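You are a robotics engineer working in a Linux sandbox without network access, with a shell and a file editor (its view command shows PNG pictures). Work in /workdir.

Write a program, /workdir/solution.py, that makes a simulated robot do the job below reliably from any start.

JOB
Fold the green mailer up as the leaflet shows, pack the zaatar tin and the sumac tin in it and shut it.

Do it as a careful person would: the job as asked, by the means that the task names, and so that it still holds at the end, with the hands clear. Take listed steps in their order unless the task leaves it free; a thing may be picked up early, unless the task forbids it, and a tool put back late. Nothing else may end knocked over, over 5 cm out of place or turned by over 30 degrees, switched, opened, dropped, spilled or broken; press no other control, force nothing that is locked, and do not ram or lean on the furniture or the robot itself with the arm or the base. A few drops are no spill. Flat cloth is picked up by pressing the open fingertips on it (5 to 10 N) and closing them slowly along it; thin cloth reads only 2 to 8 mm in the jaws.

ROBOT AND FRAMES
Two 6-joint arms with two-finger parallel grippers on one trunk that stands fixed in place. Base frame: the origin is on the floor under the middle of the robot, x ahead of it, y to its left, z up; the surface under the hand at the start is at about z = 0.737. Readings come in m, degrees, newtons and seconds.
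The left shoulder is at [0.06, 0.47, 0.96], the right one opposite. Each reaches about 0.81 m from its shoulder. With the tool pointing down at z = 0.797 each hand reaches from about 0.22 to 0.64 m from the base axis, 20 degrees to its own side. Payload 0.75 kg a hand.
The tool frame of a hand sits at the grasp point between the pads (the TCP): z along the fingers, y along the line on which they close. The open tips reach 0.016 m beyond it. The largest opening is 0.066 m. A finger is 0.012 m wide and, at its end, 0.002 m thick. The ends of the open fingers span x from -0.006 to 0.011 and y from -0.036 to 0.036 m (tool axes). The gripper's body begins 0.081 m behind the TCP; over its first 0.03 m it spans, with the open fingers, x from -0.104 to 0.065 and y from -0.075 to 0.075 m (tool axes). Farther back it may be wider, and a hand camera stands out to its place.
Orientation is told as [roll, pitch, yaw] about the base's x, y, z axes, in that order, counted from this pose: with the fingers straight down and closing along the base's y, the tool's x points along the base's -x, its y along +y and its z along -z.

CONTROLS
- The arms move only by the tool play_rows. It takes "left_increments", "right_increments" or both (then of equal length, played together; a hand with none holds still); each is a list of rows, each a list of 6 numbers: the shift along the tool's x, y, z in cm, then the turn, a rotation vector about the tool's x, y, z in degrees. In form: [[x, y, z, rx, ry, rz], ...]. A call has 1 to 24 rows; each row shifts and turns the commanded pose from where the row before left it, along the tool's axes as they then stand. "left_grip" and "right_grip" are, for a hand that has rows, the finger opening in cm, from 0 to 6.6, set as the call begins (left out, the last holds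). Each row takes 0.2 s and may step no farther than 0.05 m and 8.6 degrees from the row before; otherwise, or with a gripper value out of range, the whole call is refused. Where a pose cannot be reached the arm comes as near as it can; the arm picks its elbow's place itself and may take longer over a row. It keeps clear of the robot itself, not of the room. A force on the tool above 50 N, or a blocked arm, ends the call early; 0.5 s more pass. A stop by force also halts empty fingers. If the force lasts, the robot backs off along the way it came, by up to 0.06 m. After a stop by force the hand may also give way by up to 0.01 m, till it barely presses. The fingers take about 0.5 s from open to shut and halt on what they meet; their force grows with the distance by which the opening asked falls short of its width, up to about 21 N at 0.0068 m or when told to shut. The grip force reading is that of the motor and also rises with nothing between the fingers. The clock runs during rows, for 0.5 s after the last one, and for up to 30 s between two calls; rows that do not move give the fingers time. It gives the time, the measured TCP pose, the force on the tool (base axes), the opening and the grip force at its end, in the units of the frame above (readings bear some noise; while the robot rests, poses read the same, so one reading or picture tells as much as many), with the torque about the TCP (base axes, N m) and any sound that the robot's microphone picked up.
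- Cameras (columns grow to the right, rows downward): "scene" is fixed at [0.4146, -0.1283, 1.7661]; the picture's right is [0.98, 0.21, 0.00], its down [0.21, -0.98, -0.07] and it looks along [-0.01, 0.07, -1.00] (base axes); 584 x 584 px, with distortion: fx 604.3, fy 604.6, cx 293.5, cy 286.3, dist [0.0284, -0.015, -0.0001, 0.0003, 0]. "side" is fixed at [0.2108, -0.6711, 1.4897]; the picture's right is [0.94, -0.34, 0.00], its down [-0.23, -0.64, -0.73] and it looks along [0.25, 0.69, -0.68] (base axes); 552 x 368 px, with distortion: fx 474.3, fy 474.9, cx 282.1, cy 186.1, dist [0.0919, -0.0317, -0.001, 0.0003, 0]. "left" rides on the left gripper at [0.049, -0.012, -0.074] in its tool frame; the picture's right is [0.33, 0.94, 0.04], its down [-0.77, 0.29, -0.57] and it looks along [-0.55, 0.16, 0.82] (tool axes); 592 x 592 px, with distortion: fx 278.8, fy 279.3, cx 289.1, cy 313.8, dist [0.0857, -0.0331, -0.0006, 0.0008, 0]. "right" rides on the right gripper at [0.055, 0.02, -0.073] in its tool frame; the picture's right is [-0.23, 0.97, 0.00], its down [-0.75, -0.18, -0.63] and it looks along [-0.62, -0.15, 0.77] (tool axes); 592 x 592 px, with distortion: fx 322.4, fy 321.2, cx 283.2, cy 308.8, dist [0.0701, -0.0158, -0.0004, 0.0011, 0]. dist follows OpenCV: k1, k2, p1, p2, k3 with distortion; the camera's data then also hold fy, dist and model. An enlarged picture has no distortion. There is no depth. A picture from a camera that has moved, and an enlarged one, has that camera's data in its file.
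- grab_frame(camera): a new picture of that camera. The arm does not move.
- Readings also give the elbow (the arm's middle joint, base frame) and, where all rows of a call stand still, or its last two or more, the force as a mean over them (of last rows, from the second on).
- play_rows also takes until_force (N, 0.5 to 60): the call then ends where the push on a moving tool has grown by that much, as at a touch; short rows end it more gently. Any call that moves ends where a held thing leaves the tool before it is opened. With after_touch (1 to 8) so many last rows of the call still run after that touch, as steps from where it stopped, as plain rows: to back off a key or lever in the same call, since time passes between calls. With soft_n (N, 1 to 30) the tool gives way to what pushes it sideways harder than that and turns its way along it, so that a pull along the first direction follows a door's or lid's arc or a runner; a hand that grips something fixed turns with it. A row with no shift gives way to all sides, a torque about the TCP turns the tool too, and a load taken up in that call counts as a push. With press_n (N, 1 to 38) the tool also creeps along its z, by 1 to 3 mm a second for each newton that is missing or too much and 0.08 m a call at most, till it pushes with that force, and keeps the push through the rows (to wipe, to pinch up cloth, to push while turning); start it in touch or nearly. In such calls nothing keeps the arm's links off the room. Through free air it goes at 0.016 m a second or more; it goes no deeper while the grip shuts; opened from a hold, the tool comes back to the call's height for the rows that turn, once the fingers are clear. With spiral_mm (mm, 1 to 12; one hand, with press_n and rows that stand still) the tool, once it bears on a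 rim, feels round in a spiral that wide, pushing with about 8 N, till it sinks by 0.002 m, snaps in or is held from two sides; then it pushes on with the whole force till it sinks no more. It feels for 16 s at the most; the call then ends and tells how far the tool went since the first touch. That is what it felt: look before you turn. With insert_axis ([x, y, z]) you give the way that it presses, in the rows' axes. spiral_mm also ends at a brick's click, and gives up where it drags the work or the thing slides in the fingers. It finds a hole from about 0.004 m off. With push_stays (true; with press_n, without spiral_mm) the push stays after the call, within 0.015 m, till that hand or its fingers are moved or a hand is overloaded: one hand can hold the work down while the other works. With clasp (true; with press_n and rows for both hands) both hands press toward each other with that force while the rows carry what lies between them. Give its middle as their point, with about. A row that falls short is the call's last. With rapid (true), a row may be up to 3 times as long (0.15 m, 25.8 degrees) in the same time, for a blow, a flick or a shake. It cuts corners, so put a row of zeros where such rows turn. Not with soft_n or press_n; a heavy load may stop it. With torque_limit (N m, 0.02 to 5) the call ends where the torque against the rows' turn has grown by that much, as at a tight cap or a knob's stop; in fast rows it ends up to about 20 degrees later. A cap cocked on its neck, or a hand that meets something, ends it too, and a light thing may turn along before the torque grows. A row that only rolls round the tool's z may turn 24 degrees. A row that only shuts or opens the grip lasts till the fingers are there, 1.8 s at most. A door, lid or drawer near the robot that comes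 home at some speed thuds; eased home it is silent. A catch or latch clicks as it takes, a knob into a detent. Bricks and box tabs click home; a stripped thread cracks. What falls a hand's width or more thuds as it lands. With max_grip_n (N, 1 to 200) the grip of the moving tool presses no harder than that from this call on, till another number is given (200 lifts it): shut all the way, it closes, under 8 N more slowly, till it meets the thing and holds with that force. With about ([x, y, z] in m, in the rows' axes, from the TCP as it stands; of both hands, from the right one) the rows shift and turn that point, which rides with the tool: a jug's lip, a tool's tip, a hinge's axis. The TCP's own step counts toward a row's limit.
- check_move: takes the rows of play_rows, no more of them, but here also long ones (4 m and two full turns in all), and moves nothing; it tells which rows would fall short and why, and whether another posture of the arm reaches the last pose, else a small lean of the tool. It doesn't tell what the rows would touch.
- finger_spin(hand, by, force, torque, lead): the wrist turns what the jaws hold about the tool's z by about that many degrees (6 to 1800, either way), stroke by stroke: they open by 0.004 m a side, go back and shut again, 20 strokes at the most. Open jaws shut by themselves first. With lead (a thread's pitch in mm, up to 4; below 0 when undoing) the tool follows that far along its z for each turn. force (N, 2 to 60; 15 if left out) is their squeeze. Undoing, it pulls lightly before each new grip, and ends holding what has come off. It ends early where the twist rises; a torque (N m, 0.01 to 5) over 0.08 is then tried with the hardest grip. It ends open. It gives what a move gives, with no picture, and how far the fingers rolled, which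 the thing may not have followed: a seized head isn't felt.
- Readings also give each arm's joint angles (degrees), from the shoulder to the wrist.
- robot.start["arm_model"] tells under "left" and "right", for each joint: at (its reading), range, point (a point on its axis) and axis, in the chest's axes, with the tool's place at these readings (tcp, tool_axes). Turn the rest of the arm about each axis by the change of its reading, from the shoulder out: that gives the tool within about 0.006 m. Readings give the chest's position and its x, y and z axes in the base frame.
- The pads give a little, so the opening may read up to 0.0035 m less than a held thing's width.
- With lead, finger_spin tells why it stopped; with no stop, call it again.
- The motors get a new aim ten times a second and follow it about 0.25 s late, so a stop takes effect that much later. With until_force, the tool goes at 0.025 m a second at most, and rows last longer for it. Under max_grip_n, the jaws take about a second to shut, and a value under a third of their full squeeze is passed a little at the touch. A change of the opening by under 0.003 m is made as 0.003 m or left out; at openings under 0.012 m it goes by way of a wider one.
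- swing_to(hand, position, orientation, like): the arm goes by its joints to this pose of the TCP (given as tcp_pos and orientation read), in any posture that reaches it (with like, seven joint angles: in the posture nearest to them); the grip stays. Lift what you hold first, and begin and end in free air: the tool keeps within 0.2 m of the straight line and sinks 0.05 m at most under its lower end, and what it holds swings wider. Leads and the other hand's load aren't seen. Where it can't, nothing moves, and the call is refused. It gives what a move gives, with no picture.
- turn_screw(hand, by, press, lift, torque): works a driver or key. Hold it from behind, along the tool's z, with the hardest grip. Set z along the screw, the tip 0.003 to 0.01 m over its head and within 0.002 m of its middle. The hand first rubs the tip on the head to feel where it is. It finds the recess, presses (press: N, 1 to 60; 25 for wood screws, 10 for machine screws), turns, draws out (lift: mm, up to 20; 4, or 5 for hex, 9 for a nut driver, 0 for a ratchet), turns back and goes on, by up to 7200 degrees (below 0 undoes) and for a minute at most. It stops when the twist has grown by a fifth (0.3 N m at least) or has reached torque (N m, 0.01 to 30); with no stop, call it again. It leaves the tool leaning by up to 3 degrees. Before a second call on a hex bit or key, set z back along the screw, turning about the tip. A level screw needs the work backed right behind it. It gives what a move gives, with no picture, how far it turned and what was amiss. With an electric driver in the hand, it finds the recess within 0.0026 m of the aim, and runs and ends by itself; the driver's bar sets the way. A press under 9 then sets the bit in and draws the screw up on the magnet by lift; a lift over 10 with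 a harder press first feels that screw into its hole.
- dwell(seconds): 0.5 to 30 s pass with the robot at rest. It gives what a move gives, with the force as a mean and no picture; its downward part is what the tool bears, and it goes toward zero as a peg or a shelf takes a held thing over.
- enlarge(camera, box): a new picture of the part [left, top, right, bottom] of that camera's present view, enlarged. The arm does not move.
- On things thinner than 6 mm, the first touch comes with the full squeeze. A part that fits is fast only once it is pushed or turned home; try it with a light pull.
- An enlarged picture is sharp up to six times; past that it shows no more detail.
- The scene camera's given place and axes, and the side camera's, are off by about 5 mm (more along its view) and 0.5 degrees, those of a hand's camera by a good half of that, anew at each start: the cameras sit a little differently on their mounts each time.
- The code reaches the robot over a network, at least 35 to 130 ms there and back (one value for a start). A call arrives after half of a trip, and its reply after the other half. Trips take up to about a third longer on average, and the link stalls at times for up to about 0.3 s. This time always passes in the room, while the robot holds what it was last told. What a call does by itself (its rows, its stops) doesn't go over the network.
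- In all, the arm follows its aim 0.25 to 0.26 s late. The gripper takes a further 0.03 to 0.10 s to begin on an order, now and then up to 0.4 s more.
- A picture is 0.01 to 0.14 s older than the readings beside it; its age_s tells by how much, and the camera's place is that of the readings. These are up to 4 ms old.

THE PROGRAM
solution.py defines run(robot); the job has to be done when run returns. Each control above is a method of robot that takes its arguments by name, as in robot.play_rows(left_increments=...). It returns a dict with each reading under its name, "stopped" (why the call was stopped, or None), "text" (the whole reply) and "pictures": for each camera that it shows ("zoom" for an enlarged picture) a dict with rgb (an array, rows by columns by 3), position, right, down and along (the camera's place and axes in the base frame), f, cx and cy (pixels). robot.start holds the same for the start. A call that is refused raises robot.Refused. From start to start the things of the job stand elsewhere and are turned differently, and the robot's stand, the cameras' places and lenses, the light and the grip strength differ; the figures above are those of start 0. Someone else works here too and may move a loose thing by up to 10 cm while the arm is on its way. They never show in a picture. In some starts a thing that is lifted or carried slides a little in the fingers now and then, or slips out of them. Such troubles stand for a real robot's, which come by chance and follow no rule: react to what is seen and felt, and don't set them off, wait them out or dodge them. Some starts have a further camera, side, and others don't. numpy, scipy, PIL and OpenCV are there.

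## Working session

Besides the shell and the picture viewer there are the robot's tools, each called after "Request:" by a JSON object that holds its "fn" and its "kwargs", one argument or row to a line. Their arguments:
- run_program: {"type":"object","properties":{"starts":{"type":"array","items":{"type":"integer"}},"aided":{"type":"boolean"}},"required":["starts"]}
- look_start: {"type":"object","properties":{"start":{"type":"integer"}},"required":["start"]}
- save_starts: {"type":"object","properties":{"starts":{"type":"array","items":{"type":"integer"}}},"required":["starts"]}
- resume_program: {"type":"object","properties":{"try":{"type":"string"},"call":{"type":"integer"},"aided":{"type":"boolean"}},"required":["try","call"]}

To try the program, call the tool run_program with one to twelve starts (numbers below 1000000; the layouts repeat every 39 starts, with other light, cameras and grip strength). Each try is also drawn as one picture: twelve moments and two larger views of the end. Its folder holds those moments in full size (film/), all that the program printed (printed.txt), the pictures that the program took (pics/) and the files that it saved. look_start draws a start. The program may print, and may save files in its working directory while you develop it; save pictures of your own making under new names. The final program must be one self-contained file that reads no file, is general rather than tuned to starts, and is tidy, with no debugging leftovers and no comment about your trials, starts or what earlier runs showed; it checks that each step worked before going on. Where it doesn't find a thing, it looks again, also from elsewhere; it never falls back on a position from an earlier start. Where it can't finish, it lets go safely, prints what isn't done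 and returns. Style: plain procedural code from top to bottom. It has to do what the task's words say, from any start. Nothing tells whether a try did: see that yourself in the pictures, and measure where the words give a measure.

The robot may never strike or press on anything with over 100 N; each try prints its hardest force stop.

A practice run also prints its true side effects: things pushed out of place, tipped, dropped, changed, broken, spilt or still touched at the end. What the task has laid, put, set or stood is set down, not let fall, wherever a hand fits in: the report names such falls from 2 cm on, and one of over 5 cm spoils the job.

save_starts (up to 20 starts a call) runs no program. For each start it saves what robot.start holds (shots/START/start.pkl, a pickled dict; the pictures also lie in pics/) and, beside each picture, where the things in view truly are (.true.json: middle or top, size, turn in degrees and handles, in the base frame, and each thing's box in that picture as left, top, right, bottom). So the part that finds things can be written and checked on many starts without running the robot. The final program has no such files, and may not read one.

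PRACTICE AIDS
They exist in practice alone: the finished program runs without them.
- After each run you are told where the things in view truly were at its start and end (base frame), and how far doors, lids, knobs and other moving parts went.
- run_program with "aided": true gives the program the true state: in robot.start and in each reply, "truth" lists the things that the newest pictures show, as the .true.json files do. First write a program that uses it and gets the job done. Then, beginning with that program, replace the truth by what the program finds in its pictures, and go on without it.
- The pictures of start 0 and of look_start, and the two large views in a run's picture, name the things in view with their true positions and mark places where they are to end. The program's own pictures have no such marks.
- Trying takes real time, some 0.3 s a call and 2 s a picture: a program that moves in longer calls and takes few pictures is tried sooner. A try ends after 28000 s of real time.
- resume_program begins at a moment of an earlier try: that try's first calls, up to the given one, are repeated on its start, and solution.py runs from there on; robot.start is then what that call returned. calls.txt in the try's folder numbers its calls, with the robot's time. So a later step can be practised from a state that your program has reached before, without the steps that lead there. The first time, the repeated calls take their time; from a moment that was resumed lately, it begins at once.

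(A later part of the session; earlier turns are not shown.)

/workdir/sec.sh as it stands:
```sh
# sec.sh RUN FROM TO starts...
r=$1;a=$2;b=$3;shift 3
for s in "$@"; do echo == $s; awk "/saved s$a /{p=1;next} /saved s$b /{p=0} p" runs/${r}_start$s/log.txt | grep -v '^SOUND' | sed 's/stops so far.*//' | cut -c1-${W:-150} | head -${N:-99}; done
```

```bash
cd /workdir && W=150 N=30 sh sec.sh 085 8 9 22 36 11 19 2 9
```

```text
== 22
L22 back=60/56 lid=7? 530
on Le[-3,-2,0]F[-7,4,10] box[-1,-1,-1,-1,0] back=57 bearL=84 outerR=47 topR=6 innerR=32 fearR=90 bearR=83
drawn Le[1,3,0]F[6,0,13] box[0,-1,-1,-1,0] back=79 fearL=96 bearL=91
pressed Le[1,3,-1]F[4,0,23]  back=80
L23 front=90 back=80 fearL=89/97 bearL=84/93 [1, 3, 0] 74
laid Re[0,7,2]F[-6,-4,6] box[-1,-3,-1,-1,0] front=90 lid=0 fearL=98 bearL=94 outerR=90 topR=16 innerR=56 bearR=90
(12, np.float64(62.2)) Re[-7,9,-4]F[-1,-3,14]  topR=41 innerR=60 fearR=92 bearR=92
(24, np.float64(58.8)) Re[-8,4,-6]F[-2,-3,27] box[-2,-3,-1,-1,0] outerR=86 topR=72 innerR=43 fearR=90 bearR=89
(32, np.float64(58.7)) Re[-8,2,-4]F[3,4,37]  topR=74 innerR=40
(39, np.float64(58.3)) Re[-9,1,-3]F[5,5,45]  topR=76 innerR=37
L24 fearL=89/98 bearL=85/95 outerR=49? topR=46/40 innerR=34/38 [-4, -1, 0] 27
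level Re[2,5,-3]F[-4,-6,3]  fearL=99 bearL=96 outerR=89 topR=56 innerR=52
(40, 40) Re[1,0,-6]F[-5,-8,3] box[-3,-4,-1,-1,0] outerR=90 topR=62 innerR=66 bearR=92
(40, 40) Re[2,0,-5]F[1,0,6]  topR=66 innerR=74 bearR=94
(32, 30) Re[2,2,-4]F[1,2,6] box[-4,-1,-1,0,0] front=91 back=82 fearL=103 bearL=100 topR=68 innerR=88 bearR=92
(24, 25) Re[2,2,-4]F[2,2,3] box[-4,0,-1,0,0] wingL=-1 innerR=97 bearR=91
(16, 16) Re[0,1,-6]F[4,6,-4] box[-4,0,-1,-1,0] topR=67 innerR=108 bearR=90
('shut', 8.3) Re[-1,2,-9]F[6,8,-4] box[-5,0,0,-1,0] back=83 fearL=104 innerR=113
(15, 0, 8.3, 5) Re[-1,2,-5]F[-2,0,18] box[-5,0,-1,-1,0]
(28, 0, 8.3, 5) Re[-1,2,-2]F[-2,-2,31]  topR=68 innerR=112
(28, 6, 8.5, 2) Re[-2,2,-5]F[6,5,14] 
(35, 8, 8.5, 1) Re[-1,2,-5]F[6,5,20] 
up Re[3,1,-2]F[1,0,-5] box[-6,0,-1,-1,0] fearL=106 bearL=101 outerR=51 topR=40 innerR=66 bearR=84
pressed Re[1,7,-1]F[3,4,21]  wingL=-2 topR=42 innerR=78 bearR=91
L25 fearL=89/106 bearL=86/101 outerR=50? topR=50/40 innerR=59/66 [-4, 3, -1] 25
level Re[4,3,0]F[-6,-7,8] box[-2,-3,-1,-1,0] back=85 lid=-1 wingL=-6 outerR=85 innerR=72 bearR=117
(40, 42) Re[3,2,3]F[-9,-11,15] box[-3,-3,-1,0,0] back=89 wingL=-1 outerR=91 topR=28 innerR=87 fearR=94 bearR=124
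(40, 42) Re[7,5,17]F[-10,-10,33] box[0,-1,-1,0,0] back=90 wingL=-3 topR=32 innerR=83 fearR=121 bearR=126
FAIL t 707.8 the inner wall does not go down lock_side_wall:1567 roll_in:1215
L26 front=53? back=68? tuck=-5? outerL=-2 topL=1 innerL=2 fearL=87 bearL=82 topR=50/40 innerR=59/66 [8, 1, -3] 206
== 36
L23 topR=7/4 152
on Le[-3,1,-2]F[-7,4,10] box[2,-1,0,0,0] bearL=90 outerR=46 topR=4 innerR=39 fearR=92 bearR=87
drawn Le[-2,4,-2]F[7,-1,14]  back=86 fearL=91 bearL=96
pressed Le[-2,5,-3]F[4,-2,26]  front=90 back=87
L24 front=91 back=85 tuck=6? bearL=87/96 wingR=-3/1 747
laid Re[-1,5,4]F[-4,-3,4] box[2,0,0,-1,0] fearL=90 outerR=90 topR=10 innerR=57 bearR=90
(12, np.float64(64.8)) Re[-10,6,-2]F[-4,-5,12]  topR=17 innerR=84
(24, np.float64(61.0)) Re[-10,5,-4]F[-1,-2,23]  outerR=88 topR=61 innerR=58
(32, np.float64(57.8)) Re[-10,1,-5]F[3,3,30]  outerR=84 topR=91 innerR=19 fearR=89 bearR=89
(39, np.float64(57.6)) Re[-10,0,-4]F[4,4,36]  innerR=18
L25 tuck=8? bearL=89/96 outerR=47? topR=47 innerR=50/43 [2, 3, 0] 463
level Re[-2,2,1]F[-5,-7,3] box[0,-3,0,0,0] outerR=73 topR=62 innerR=52 bearR=88
(40, 42) Re[-1,3,14]F[-13,-17,26]  outerR=91 topR=53 innerR=45 fearR=95 bearR=95
FAIL t 675.2 the inner wall does not go down lock_side_wall:1567 roll_in:1215
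L26 front=52? back=66? outerL=-2 topL=0 innerL=3/0 fearL=78 bearL=86 outerR=47/51 innerR=50/43 [2, 0, -3] 230
L27 front=52? back=66? outerR=50 topR=47 innerR=50/43 fearR=91 bearR=90/87 141
L28 topR=46/50 innerR=48/43 155
on Le[-4,1,-3]F[-7,4,8] box[2,-1,0,1,0] front=89 back=63 lid=2 fearL=79 bearL=87 outerR=48 topR=50 innerR=43 fearR=92 bearR=87
drawn Le[-2,5,-2]F[6,0,13]  front=90 back=83 bearL=94
pressed Le[-2,5,-3]F[12,-5,23]  back=84
L29 front=90 back=83 tuck=4? bearL=87/94 innerR=49/43 wingR=-3/1 220
laid Re[-2,6,4]F[-3,-3,3] box[2,0,0,0,0] front=91 outerR=61 topR=55 innerR=46
(12, np.float64(62.2)) Re[-11,5,-4]F[-3,-2,7]  outerR=68 topR=62 innerR=53 bearR=99
(24, np.float64(59.0)) Re[-17,7,-6]F[-3,1,21]  back=86 fearL=78 outerR=74 topR=50 innerR=66 bearR=108
(32, np.float64(58.8)) Re[-17,5,-4]F[4,8,27] 
(39, np.float64(58.1)) Re[-17,4,-4]F[5,8,33]  bearR=106
L30 lid=-2/2 tuck=6? bearL=89/94 outerR=49? topR=46/50 innerR=51/43 386
level Re[-1,2,1]F[-5,-7,4] box[0,-2,0,0,0] outerR=73 topR=62 innerR=52 bearR=87
(40, 41) Re[-1,4,14]F[-11,-15,25]  outerR=91 topR=53 innerR=45 fearR=98 bearR=95
FAIL t 787.9 the inner wall does not go down lock_side_wall:1567 roll_in:1215
== 11
L23 ERR[-1.1  2.5  0.1]t0 129
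on Le[-2,0,0]F[-6,3,10] box[-5,1,0,0,0] front=89 bearL=87 outerR=45 topR=7 innerR=33 fearR=90 bearR=86
drawn Le[0,5,-1]F[6,-1,13]  front=90 back=81 fearL=91 bearL=93
pressed Le[0,5,-1]F[5,-2,25]  back=82
L24 front=90 back=82 bearL=85/93 89
laid Re[0,1,3]F[-4,-3,5] box[-5,-1,0,0,0] outerR=90 topR=15 innerR=50 bearR=90
(12, np.float64(64.6)) Re[-11,4,-2]F[-4,-3,15]  topR=23 innerR=78
(24, np.float64(59.6)) Re[-11,0,-5]F[0,-1,23]  outerR=85 topR=77 innerR=37 bearR=88
(32, np.float64(59.4)) Re[-11,-1,-3]F[-3,-3,33]  topR=79 innerR=35
(39, np.float64(59.1)) Re[-11,-2,-3]F[6,5,41]  topR=81 innerR=32
L25 bearL=87/93 outerR=48? topR=46/43 innerR=40 160
level Re[-1,-1,0]F[-3,-6,2] box[-5,-2,0,0,0] front=91 topR=59 innerR=51
(40, 40) Re[-1,-2,-2]F[-4,-7,2]  outerR=87 topR=62 innerR=64
(40, 40) Re[-1,-2,-3]F[-1,0,3]  topR=74 innerR=69
STOP Le[-2,4,0]F[0,-1,3] Re[-1,-5,-9]F[-1,-1,0] box[-5,-2,0,1,0] front=90 outerR=89 topR=75 innerR=79 bearR=90 stopped in row 3 (right hand): the held
(32, 31) Re[-1,-3,-4]F[-1,0,4]  front=91 back=84 bearL=89 topR=79
(24, 24) Re[-1,0,-1]F[5,6,-2]  innerR=85
STOP Le[-3,4,-1]F[0,0,2] Re[0,-5,-2]F[-1,-2,0] box[-5,0,0,1,0] back=83 fearL=94 bearL=93 topR=70 innerR=106 stopped in row 2 (right hand): the held th
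(16, 16) Re[-1,-1,-3]F[6,9,-4] box[-6,-2,0,1,0] back=84 innerR=104
('shut', 8.6) Re[-3,-1,-5]F[3,6,-4] box[-8,-2,1,1,1] fearL=96 bearL=94 outerR=90 innerR=111
(15, 0, 8.6, 7) Re[-4,-1,-3]F[-2,-1,18] box[-8,-2,0,1,0]
(28, 0, 9.0, 3) Re[-5,-1,-4]F[-1,-2,25] 
(28, 6, 9.0, 3) Re[-5,-1,-4]F[7,7,10] box[-9,-2,0,1,0]
(35, 8, 9.0, 2) Re[-7,-1,-4]F[5,4,19] box[-10,-3,0,0,0] topR=72 innerR=108
up Re[0,1,0]F[0,1,-5] box[-10,-3,0,1,0] fearL=97 bearL=95 outerR=51 topR=44 innerR=66 bearR=86
pressed Re[-1,2,0]F[3,1,21]  innerR=77 bearR=89
L26 fearL=89/97 bearL=88/96 outerR=50? topR=50/43 innerR=62/66 [-5, 1, 0] 135
level Re[1,1,3]F[-4,-7,8] box[-5,-3,0,0,0] back=88 outerR=85 innerR=70 bearR=121
(40, 41) Re[1,0,4]F[-8,-10,15] box[-6,-2,0,0,0] back=92 bearL=85 outerR=89 topR=35 innerR=82 bearR=124 wingR=-4
(40, 41) Re[3,2,18]F[-7,-10,30] box[-6,-1,0,1,0] fearL=98 outerR=91 topR=27 innerR=90 fearR=93 bearR=124
== 19
L21 outerR=42/46 topR=7/1 innerR=34/39 fearR=87/91 wingR=-6? 173
on Le[-4,0,-1]F[-5,3,9] box[1,-1,0,0,0] back=61 bearL=88 outerR=46 topR=1 innerR=39 fearR=91 bearR=88
drawn Le[0,5,-2]F[6,-1,12]  front=91 back=83 fearL=93 bearL=94
pressed Le[0,5,-2]F[4,0,25]  back=84
L22 front=91 back=84 bearL=87/93 outerR=46? topR=7/1 innerR=34/39 159
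laid Re[-1,4,3]F[-5,-3,5] box[-1,-2,0,0,0] outerR=90 topR=10 innerR=64 bearR=91
(12, np.float64(65.5)) Re[-6,3,-1]F[-5,-6,16]  topR=25 innerR=76 fearR=92 bearR=92
(24, np.float64(60.0)) Re[-7,0,-5]F[0,-1,23]  outerR=86 topR=81 innerR=36 fearR=91 bearR=89
(32, np.float64(59.1)) Re[-7,-3,-4]F[5,3,31]  fearL=92 bearL=93 outerR=85 topR=91 innerR=20
(39, np.float64(58.9)) Re[-7,-3,-3]F[4,5,42]  innerR=17
L23 bearL=88/93 outerR=49? topR=47 innerR=50/42 36
level Re[-1,0,-2]F[-4,-7,2] box[-2,-3,0,0,0] front=92 outerR=79 topR=63 innerR=51 bearR=88
(40, 40) Re[0,-6,-3]F[-5,-9,4]  outerR=84 innerR=67
(40, 40) Re[0,-4,-3]F[0,0,5]  outerR=86 topR=67 innerR=76 fearR=90 bearR=89
(32, 30) Re[0,-3,-2]F[2,2,5]  outerR=90 topR=71 innerR=86
(24, 24) Re[0,-4,-4]F[0,-2,3]  topR=77 innerR=89
(16, 14) Re[-1,-2,-3]F[6,7,-5] box[-2,-3,1,0,1] fearL=93 bearL=94 topR=71 innerR=104
('shut', 8.8) Re[-1,-3,-5]F[6,8,-9] box[-3,-3,2,0,1] outerL=1 topR=69 innerR=111
(15, 0, 8.8, 6) Re[-2,-3,-4]F[-5,-7,15] box[-3,-3,0,0,0]
(28, 0, 8.8, 3) Re[-2,-4,-4]F[-4,-8,24] 
(28, 6, 8.8, 3) Re[-2,-4,-4]F[9,7,10] 
(35, 8, 8.8, 3) Re[-2,-4,-3]F[8,5,19]  topR=71 innerR=109
up Re[-1,-1,1]F[0,0,-5]  topR=70
pressed Re[0,-2,0]F[3,2,26] 
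L24 bearL=90/94 outerR=50? topR=50 innerR=67 ERR[-2.  -2.6  0.2]t0 37
level Re[1,-1,4]F[-7,-9,11] box[-2,-3,0,0,0] outerR=87 topR=46 innerR=65 bearR=130
(40, 39) Re[2,-2,7]F[-8,-12,19]  bearL=93 outerR=90 topR=39 innerR=74 bearR=132 wingR=-3
(40, 41) Re[3,0,21]F[-14,-17,38]  outerR=91 topR=34 innerR=79 fearR=104 wingR=-4
FAIL t 699.0 the inner wall does not go down lock_side_wall:1567 roll_in:1215
L25 front=54? back=68? outerL=-2 topL=1 innerL=1 fearL=78 bearL=86 outerR=47/51 topR=48/44 [-2, -4, 0] 179
== 2
L24 197
on Le[-4,-1,-1]F[-6,3,10] box[-2,-2,-1,0,0] front=89 bearL=88 outerR=46 topR=6 innerR=37 fearR=91 bearR=88
drawn Le[-1,2,-1]F[6,-1,13]  front=90 back=84 fearL=94 bearL=95
pressed Le[-2,2,-1]F[3,0,26]  back=85
L25 front=91 back=85 bearL=87/95 119
laid Re[1,3,3]F[-4,-2,6] box[-3,-4,-1,0,0] outerR=90 topR=13 innerR=54 bearR=90
(12, np.float64(64.5)) Re[-8,4,-2]F[-5,-4,16]  topR=24 innerR=78
(24, np.float64(58.0)) Re[-9,0,-7]F[0,-2,24]  outerR=84 topR=88 innerR=28 bearR=89
(32, np.float64(57.9)) Re[-9,-3,-5]F[5,3,34]  topR=90 innerR=22
(39, np.float64(57.8)) Re[-9,-3,-4]F[5,7,40]  topR=91 innerR=19 fearR=90
L26 bearL=89/95 outerR=49? topR=46/50 innerR=48/41 170
level Re[0,-1,-2]F[-4,-7,2] box[-3,-5,-1,0,0] front=91 outerR=77 topR=65 innerR=50 bearR=88
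(40, 40) Re[0,-3,-3]F[-4,-6,2]  outerR=87 topR=66 innerR=61 bearR=89
(40, 40) Re[-1,-2,-3]F[1,2,4]  topR=77 innerR=65
(32, 32) Re[-1,-2,-3]F[1,2,4]  outerR=88 topR=86 innerR=71
(24, 24) Re[-2,0,-3]F[0,2,2]  topR=87 innerR=77
STOP Le[-2,2,-1]F[-1,1,3] Re[-2,-5,-3]F[-1,-1,-1]  back=84 outerR=89 topR=71 innerR=103 stopped in row 2 (right hand): the held thing left the tool; t
(16, 17) Re[-2,-1,-4]F[3,4,-5] box[-4,-5,-1,0,0] back=85 topR=73 innerR=99
('shut', 8.4) Re[-2,-2,-5]F[4,6,-1] box[-4,-4,0,0,0] bearL=96 topR=70 innerR=110
(15, 0, 8.4, 8) Re[-3,-1,-2]F[-1,-2,16] box[-4,-4,-1,0,0]
(28, 0, 8.4, 7) Re[-2,-1,0]F[-8,-11,30]  topR=77 innerR=103
(28, 6, 8.4, 4) Re[-3,-2,-3]F[7,8,8]  topR=80 innerR=100 heard: click, click
up Re[1,1,1]F[0,0,-6] box[-5,-5,-1,0,0]
pressed Re[-2,0,-4]F[4,1,17]  topR=89 innerR=90
L27 fearL=91/95 bearL=90/97 outerR=88 topR=88 innerR=89? 171
L28 lid=-3/1 fearL=90 bearL=86 241
== 9
L23 281
on Le[-4,0,-2]F[-5,3,7] box[4,-3,1,1,0] front=89 bearL=85 outerR=46 topR=6 innerR=32 fearR=91 bearR=85
drawn Le[-3,4,-2]F[5,-1,12]  back=85 fearL=91 bearL=93
pressed Le[-3,3,-3]F[-1,4,23]  front=90 bearL=95
L24 front=91 back=85 fearL=90/93 bearL=85/96 172
laid Re[0,3,4]F[-4,-3,6] box[3,-4,1,0,0] fearL=93 bearL=96 outerR=90 topR=16 innerR=53 bearR=90
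(12, np.float64(64.8)) Re[-9,5,-2]F[-4,-3,15]  topR=28 innerR=73
(24, np.float64(58.9)) Re[-10,-1,-6]F[-1,-2,23]  outerR=83 topR=87 innerR=26 bearR=89
(32, np.float64(58.4)) Re[-10,-3,-4]F[1,-3,32]  topR=90 innerR=20
(39, np.float64(58.2)) Re[-10,-2,-3]F[1,-2,40] box[2,-4,1,0,0]
L25 fearL=90/94 bearL=89/97 outerR=49? topR=47 innerR=46/39 43
level Re[-1,1,-1]F[-4,-8,2] box[1,-5,1,0,0] bearL=97 topR=64 innerR=47
(40, 40) Re[-2,-1,-3]F[-4,-7,4] box[0,-6,1,0,0] back=86 outerR=90 topR=68 innerR=56 bearR=90
(40, 40) Re[-1,-2,-2]F[-1,2,5]  topR=79 innerR=60
(32, 30) Re[-1,-1,-2]F[0,0,6] box[0,-4,1,0,0] front=91 fearL=96 bearL=100 outerR=88 topR=89 innerR=68 fearR=90
(24, 22) Re[0,-1,1]F[-1,0,14]  topR=87 innerR=77 fearR=91
STOP Le[-5,0,-3]F[-2,1,4] Re[0,-4,1]F[-2,-3,4]  wingL=1 topR=73 innerR=100 fearR=90 stopped in row 2 (right hand): the held thing left the tool; the c
(16, 15) Re[0,0,0]F[5,8,-2]  wingL=0
('shut', 8.6) Re[-2,-2,-3]F[6,8,-5] box[-1,-4,1,0,0] fearL=97 outerR=90 topR=70 innerR=110
(15, 0, 8.6, 11) Re[-1,-2,1]F[-4,-6,21] 
(28, 0, 8.6, 9) Re[-1,-2,2]F[-4,-5,31]  topR=80 innerR=100 heard: click, click
up Re[2,1,0]F[0,-1,-5]  innerR=99
pressed Re[-2,0,-3]F[1,0,17]  topR=90 innerR=90
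L26 fearL=90/98 bearL=90/101 outerR=86/90 topR=86/89 innerR=13? [-3, 0, 0] 66
L27 fearL=88 bearL=84 95
```

```bash
cd /workdir && wc -l src/*.py && cat src/e_fold.py
```

```text
  346 src/a_arm.py
   63 src/b_box.py
  372 src/c_eye.py
  218 src/d_job.py
  111 src/dev.py
   57 src/dry.py
  276 src/e_fold.py
  184 src/f_shut.py
   27 src/fake.py
  249 src/g_main.py
    4 src/x.py
 1907 total
# ---------------------------------------------------------------- folding

def as_left(side, angles=None):
    """The creases' angles, with those of this side standing for the left ones."""
    angles = S["angles"] if angles is None else angles
    return {name if isinstance(name, str) else (name[0], name[1] * side): angle for name, angle in angles.items()}


VIEWS = [tool((-25, 140, 150), 5, -60, -60), tool((-50, 175, 135), 30, 130, -35)]
LID_VIEWS = [tool((-30, 190, 90), 45, 90, 0), tool((-30, 175, 110), 30, 130, 0)]


def look(side, expected=None, views=VIEWS[:1]):
    """This hand looks where the mailer lies and how its creases stand. Gives them as as_left does.

    expected holds the creases that were just worked on, with the angles at which they should have come to rest.
    """
    expected, before = as_left(side, expected or {}), S["box"]
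    S["angles"].update(expected)
    for places in (views, VIEWS[::-1], VIEWS):
        pictures = []
        for place in places:
            work(side, place, 40, 66, rest=2)
            pin(side)
            pictures.append(hand_picture(side))
        keep(pictures,list(expected));bef=S['box'],dict(S['angles'])  # DEV
        box, angles, misfit = fit_mailer(pictures, list(expected))
        settled, S["box"] = close_to(box, 25, 10) and misfit < 3500, box
        S["angles"],angles0=angles,S["angles"];looked(bef,expected,misfit);S["angles"]=angles0  # DEV
        if settled:
            S["angles"] = {name: max(angle, 0) if S["angles"].get(name) or angle > 12 else 0 for name, angle in angles.items()}
            check(S["force"][-side][2] > -10 or close_to(before, 25, 10), "the mailer has been moved")
            return as_left(side)
    raise Failed("the mailer does not look as it should")


def against(hinge, angle, inward, onward, turn=0):
    """A force on a panel's edge: toward its hinge and on along its arc."""
    return hinge[:3, :3] @ (rot("y", -angle) @ (-inward, -inward * np.tan(np.radians(turn)), onward))


def about(hinge, angle):
    return hinge @ pose(axes=rot("y", -angle)) @ np.linalg.inv(hinge)


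def prise_up(side, name, push, onward, edge, bow, slant, gap, flip, turn, rises):
    """Lifts a panel that lies flat: a pad pushes on its edge and takes it up by friction.

    edge is the place on the edge, from the panel's crease; bow holds the angles that the creases are bent to.
    """
    angles = {**as_left(side), **dict.fromkeys(bow, 0)}
    hinge, (reach, along) = crease(name, angles), edge

    def at(part, out):
        point = apply(panel(name, {**angles, **{n: a * part for n, a in bow.items()}}), (reach + out, along, height))
        return pad(pose(point, hinge[:3, :3]), 0, (0, 0, 0), np.interp(part, (0, 1), rises), slant, gap, flip, turn)

    def bear(inward, down):
        work(side, at(0, 0), 3, force=against(hinge, 0, inward, -down, turn))
        return (mirrored(here(side), side) - at(0, 0))[:3, 3] @ hinge[:3, 0]

    def follow(parts, inward, onward):
        work(side, [at(part, 0) for part in parts], 10, rest=0,
             force=[against(hinge, part * sum(bow.values()), inward, onward * min(1, 3 * part), turn) for part in parts])

    height = 6 * abs(sin(slant)) - CARD / 2
    work(side, [shifted(at(0, 9), z=80), shifted(at(0, 9), z=9)], 35, gap)
    height += np.clip(touch_down({side: mirrored(at(0, 9), side)}, 4)[side][2, 3] - at(0, 9)[2, 3], -3, 3)
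    for inward, down in ((5, 2), (7, 1), (9, 1), (11, 0)):
        if bear(inward, down) < 3.5:
            break
    bear(2, 7)  # seats the tip on the table, so that it takes the whole thickness of the edge
    reach += np.clip(bear(6, 5), -4, 3)
    show(('in', inward, round(reach-edge[0]), round(height)))  # DEV
    follow(np.linspace(0, 1, 15)[1:], push, onward)
    show('top', [side])  # DEV
    follow(np.linspace(1, 0.45, 5)[1:], 2, 0)
    work(side, [at(0.45, 12), shifted(at(0.45, 12), z=70)], 15, rest=0)


def push_over(side, name, edge, slant, gap, flip, turn, rises, goal, depth, newtons):
    """Sets a pad behind the raised edge of a panel and folds it to goal. Gives the way back."""
    hinge, (reach, along), start = crease(name, as_left(side)), edge, as_left(side)[name]
    depth = min(depth, reach * sin(start) - 3)

    def at(angle):
        share = np.clip((angle - rises[1] + 15) / 30, 0, 1)
        behind = pad(hinge, angle, (reach - depth * share, along, -CARD / 2), np.clip(angle, *rises), slant, gap, flip, turn)
        return back_off(behind, -depth * (1 - share))

    clear = pose(hinge[:3, 0] * 9)
    work(side, [shifted(clear @ at(start), z=80), shifted(clear @ back_off(at(start), depth), z=10)], 35, gap, rest=0)
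    work(side, [clear @ back_off(at(start), depth), clear @ at(start)], 8)
    work(side, at(start), 4, force=-hinge[:3, 0] * min(newtons, 4), rest=0)
    folding = np.linspace(start, goal, 16)
    work(side, [at(a) for a in folding], 15,
         force=[against(hinge, a, np.interp(np.clip(a, *rises) - a, (15, 55), (0, 5)), newtons, turn) for a in folding])
    show('over', [side])  # DEV
    rest = max(0.55 * goal - 10, start + 5)
    return [at(a) for a in np.linspace(goal, rest, 8)] + [clear @ back_off(at(rest), 60)]


def pinching(name, angle, place, slant, flip, angles):
    """The pose in which a hand holds a panel by its faces."""
    return pad(crease(name, angles), angle, (*place, 0), angle, slant, 0, flip)


def pinch(side, T):
    work(side, T, 8)
    work(side, T, grip=0, rest=4)
    check(0.8 < opening(side) < 7, "the fingers missed the card")


def lift_by_ear(side, slant, flip):
    ear = ("front ear", 1)
    push_over(side, ear, (55, 22), slant, 28, flip, 0, (62, 62), 60, 18, 2)
    held = pinching(ear, 62, (20, 28), slant, flip, as_left(side))
    pinch(side, held)
    hinge = crease("front", {})
    rising = range(3, 46, 3)
    work(side, [about(hinge, a) @ held for a in rising], force=[against(hinge, a, 0, 3) for a in rising])
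    work(side, [about(hinge, a) @ held for a in (42, 36, 30, 26)])
    work(side, about(hinge, 26) @ held, grip=28, rest=2)
    work(side, back_off(about(hinge, 26) @ held, 70), 12, rest=0)


def sweep_ear(side, wall, goal, posture):
    """The shut fingers take an ear of a standing wall round to goal and let it spring back."""
    name, angles = (wall + " ear", 1), as_left(side)
    start, rest = angles.get(name, 0) - 20, 0.55 * goal - 20

    def at(angle):
        gives = np.interp(angle, (start + 15, start + 35, 85, 150), (0, 12, 10, 0)) * (angles[wall] < 80)
        along = 22 if wall == "front" else -14
        x, y, z = apply(crease(name, {wall: angles[wall] + gives}), rot("y", -angle) @ (43, along, -5))
        behind = np.interp(angle, (-5, 15), (24, 0)) * (wall == "back")
        return level((x, y, max(z, 7), -behind)) @ tool((0, 0, 0), *posture)

    def clear(angle):
        return shifted(at(angle), 18 * (angle <= 0 and wall == "back"), 20 * (angle > 0))

    work(side, [back_off(clear(start), 100), back_off(clear(start), 35)], 35, 0, rest=0)
    work(side, [clear(start)] + [at(a) for a in np.linspace(start, goal, 16)], 12)
    show('swept', [side])  # DEV
    start = max(start, rest - 15)
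    work(side, [at(a) for a in np.linspace(goal, rest, 8)] + [clear(rest), back_off(clear(rest), 100)], 20, rest=0)


def hold_front(side, height=25, slant=21):
    """This hand takes the front wall by its faces, stands it upright and presses the mailer down. The other lets go."""
    angles = np.linspace(S["angles"]["front"], 90, 7)
    path = [pad(crease("front", {}), angle, (height, -51, 0), max(angle, 80), -slant, 0) for angle in angles]
    gap = np.interp(angles[0], (45, 85), (62, 24))
    work(side, [shifted(path[0], y=40, z=110), shifted(path[0], -42 * cos(max(angles[0], 80)), 0, 42)], 35, gap, rest=0)
    pinch(side, path[0])
    work(side, path, force=np.linspace((0, 0, -4), (0, 0, -20), 7))
    S["angles"]["front"] = 90
    if opening(-side) < 7:
        let_go(-side)


def let_go(side):
    move({side: here(side)}, rest=0)
    move({side: aimed(side)}, grip={side: 24}, rest=2)
    move({side: [shifted(aimed(side), z=40), shifted(aimed(side), y=50 * side, z=110)]}, 15, rest=0)


def on_inner_wall(angles, reach, rise, gap, flip=-1):
    """The hand with its outer pad on the outside of the left inner wall; a gap below 0 means its inner pad."""
    point = apply(panel(("inner", 1), dict(zip(SIDE_WALL, angles))), (reach, 14, -CARD / 2))
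    return pad(pose(point, rot("z", 90)), 0, (0, 0, 0), rise, np.interp(angles[0], (0, 60), (5, 13)), gap, flip)


def raise_side(side):
    """Pushes a lifted side wall upright and bends its inner half inward."""
    start = np.array([as_left(side)[name] for name in SIDE_WALL])
    depth = min(14, on_inner_wall(start, 53, 90, 0)[2, 3] - 4)
    flip = -1 if S["locked"] else 1  # the hand's wide side must keep off an upright lid

    def at(angles):
        share = np.clip((sum(angles) - 60) / 30, 0, 1)
        return back_off(on_inner_wall(angles, 53 - depth * share, 73, 40, flip), -depth * (1 - share))

    before = shifted(at(start), y=8)
    work(side, [shifted(before, z=60), shifted(back_off(before, depth), z=10)], 35, 40, rest=0)
    work(side, [back_off(before, depth), before], 8)
    work(side, at(start), 4, force=(0, -4, 0))
    upright, bent, rest = np.maximum((85, 15, 20), start), (91, 44, 44), (45, 22, 22)
    work(side, [at(a) for a in np.r_[np.linspace(start, upright, 12), np.linspace(upright, bent, 8)]], 8,
         force=np.r_[np.linspace((0, -4, 2), (0, -2, 0), 12), np.linspace((0, -2, 0), (0, -1, -4), 8)])
    zshow('bent', side)  # DEV
    work(side, [at(a) for a in np.linspace(bent, rest, 8)] + [shifted(at(rest), y=10, z=50)], 20, rest=0)


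def roll_in(side):
    """One finger takes the inner wall down while the other backs the outer wall; then they squeeze the tabs home.

    Tells whether the two walls have come together.
    """
    start = np.minimum([as_left(side)[name] for name in SIDE_WALL], (90, 55, 62))
    over = [on_inner_wall(a, 33, 90, -60) for a in np.linspace(start, np.maximum(start, (90, 52, 52)), 9)]
    work(side, [shifted(over[0], y=20, z=60), shifted(over[0], y=18, z=25)], 35, 56, rest=0)
    work(side, [shifted(over[0], y=15)] + over, 10, force=np.linspace((0, 0, 0), (0, -1, -3), 10), rest=0)
    zshow('level', side)  # DEV

    def astride(gap, height):
        return pose((-14, 96.5 - gap / 2, height), over[-1][:3, :3])

    def rocking(height, angle):
        return [astride(13, height) @ pose(axes=rot("y", a)) for a in (0, angle, -angle, 0)]

    work(side, shifted(astride(40, 44), y=8), 4, force=(0, 0, -4), rest=0)
    for gap, height in ((40, 42), (40, 26), (32, 14), (24, 10), (16, 11)):
        work(side, astride(gap, height), 4, gap, force=(0, 0, -5), rest=0)
        zshow((gap, round(opening(side))), side)  # DEV
        check(here(side)[2, 3] < height + 10, "the inner wall does not go down")
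    work(side, astride(13, 14), 3, 7, force=(0, 0, -3), rest=3)
    zshow(('shut', opening(side)), side)  # DEV
    for _ in range(3):
        if opening(side) > 11:
            work(side, astride(16, 9), 4, opening(side) + 4, force=(0, 0, -5), rest=2)
            work(side, rocking(13, 5), 3, 7, force=(0, 0, -3))
            zshow(('again', opening(side)), side)  # DEV
    for height, newtons, angle in ((10, 15, 0), (7, 28, 0), (7, 28, 6), (6, 35, 8)):
        if S["clicks"] < 2 and opening(side) < 13:
            work(side, rocking(height, angle), 3, force=(0, 0, -newtons), rest=0)
            zshow((newtons, angle, opening(side),round(here(side)[2,3])), side)  # DEV
    together = opening(side) < 11
    work(side, astride(13, 8), force=(0, 0, -3), rest=0)
    work(side, astride(13, 8), grip=24, rest=2)
    work(side, astride(13, 75), 15, rest=0)
    zshow('up', side)  # DEV
    work(side, astride(18, 72), 10, 0, rest=2)
    work(side, [astride(18, 59)] * 2, 5, force=[(0, 0, -4), (0, 0, -22)], rest=2)
    zshow('pressed', side)  # DEV
    lift_off([side], 60)
    return together or S["clicks"] > 1


def hold_ears(side):
    """Lays a finger across each ear of this side and presses them down, which raises both walls.

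    The back wall is left leaning a little, or the side wall would not pass the wing.
    """
    angles, name = as_left(side), ("back ear", 1)

    def at(wall, ear):
        contact = pose(apply(panel(name, {"back": wall, name: ear}), (39, -46.3, 0)), rot("y", -6))
        return contact @ tool((0, 0, 0), 66, 90, -90) @ pose((-11.5, -19, 19))

    now, upright = (angles["back"], angles[name]), (86, 100)
    start = at(*now)
    work(side, [shifted(start, -10, 70, 60), shifted(start, -4, 40, 16), shifted(start, 0, 0, 10)], 30, 26, rest=0)
    work(side, start, 3, force=(0, 0, -5), rest=0)
    show('on', [side])  # DEV
    work(side, [at(*both) for both in np.linspace(now, upright, 10)], force=(-2, -2, -10))
    show('drawn', [side])  # DEV
    work(side, at(*upright), force=(0, -5, -22))
    show('pressed', [side])  # DEV


def iron_top(side):
    """The shut fingers, held nearly level, lay the side wall's top over the ears and press its crease in."""
    def at(y, z):
        return tool((-10, y, z), 70, 90, -90) @ pose((-6, 0, 0))

    work(side, [at(175, 140), at(170, 64)], 35, 0, rest=0)
    work(side, [at(120, 68), at(95, 72), at(76, 68)], 10, force=(0, -3, 0), rest=0)
    zshow('laid', side)  # DEV
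    for y, z, newtons in ((73, 61, 12), (70, 59, 24), (68, 57, 32), (68, 56, 39)):
        if newtons < 35 or here(side)[2, 3] > 54.5:
            work(side, at(y, z), 3, force=(0, -6, -newtons))
            zshow((newtons, round(here(side)[2, 3], 1)), side)  # DEV
    work(side, [at(72, 70), at(110, 100), at(150, 130)], 20, rest=0)
```

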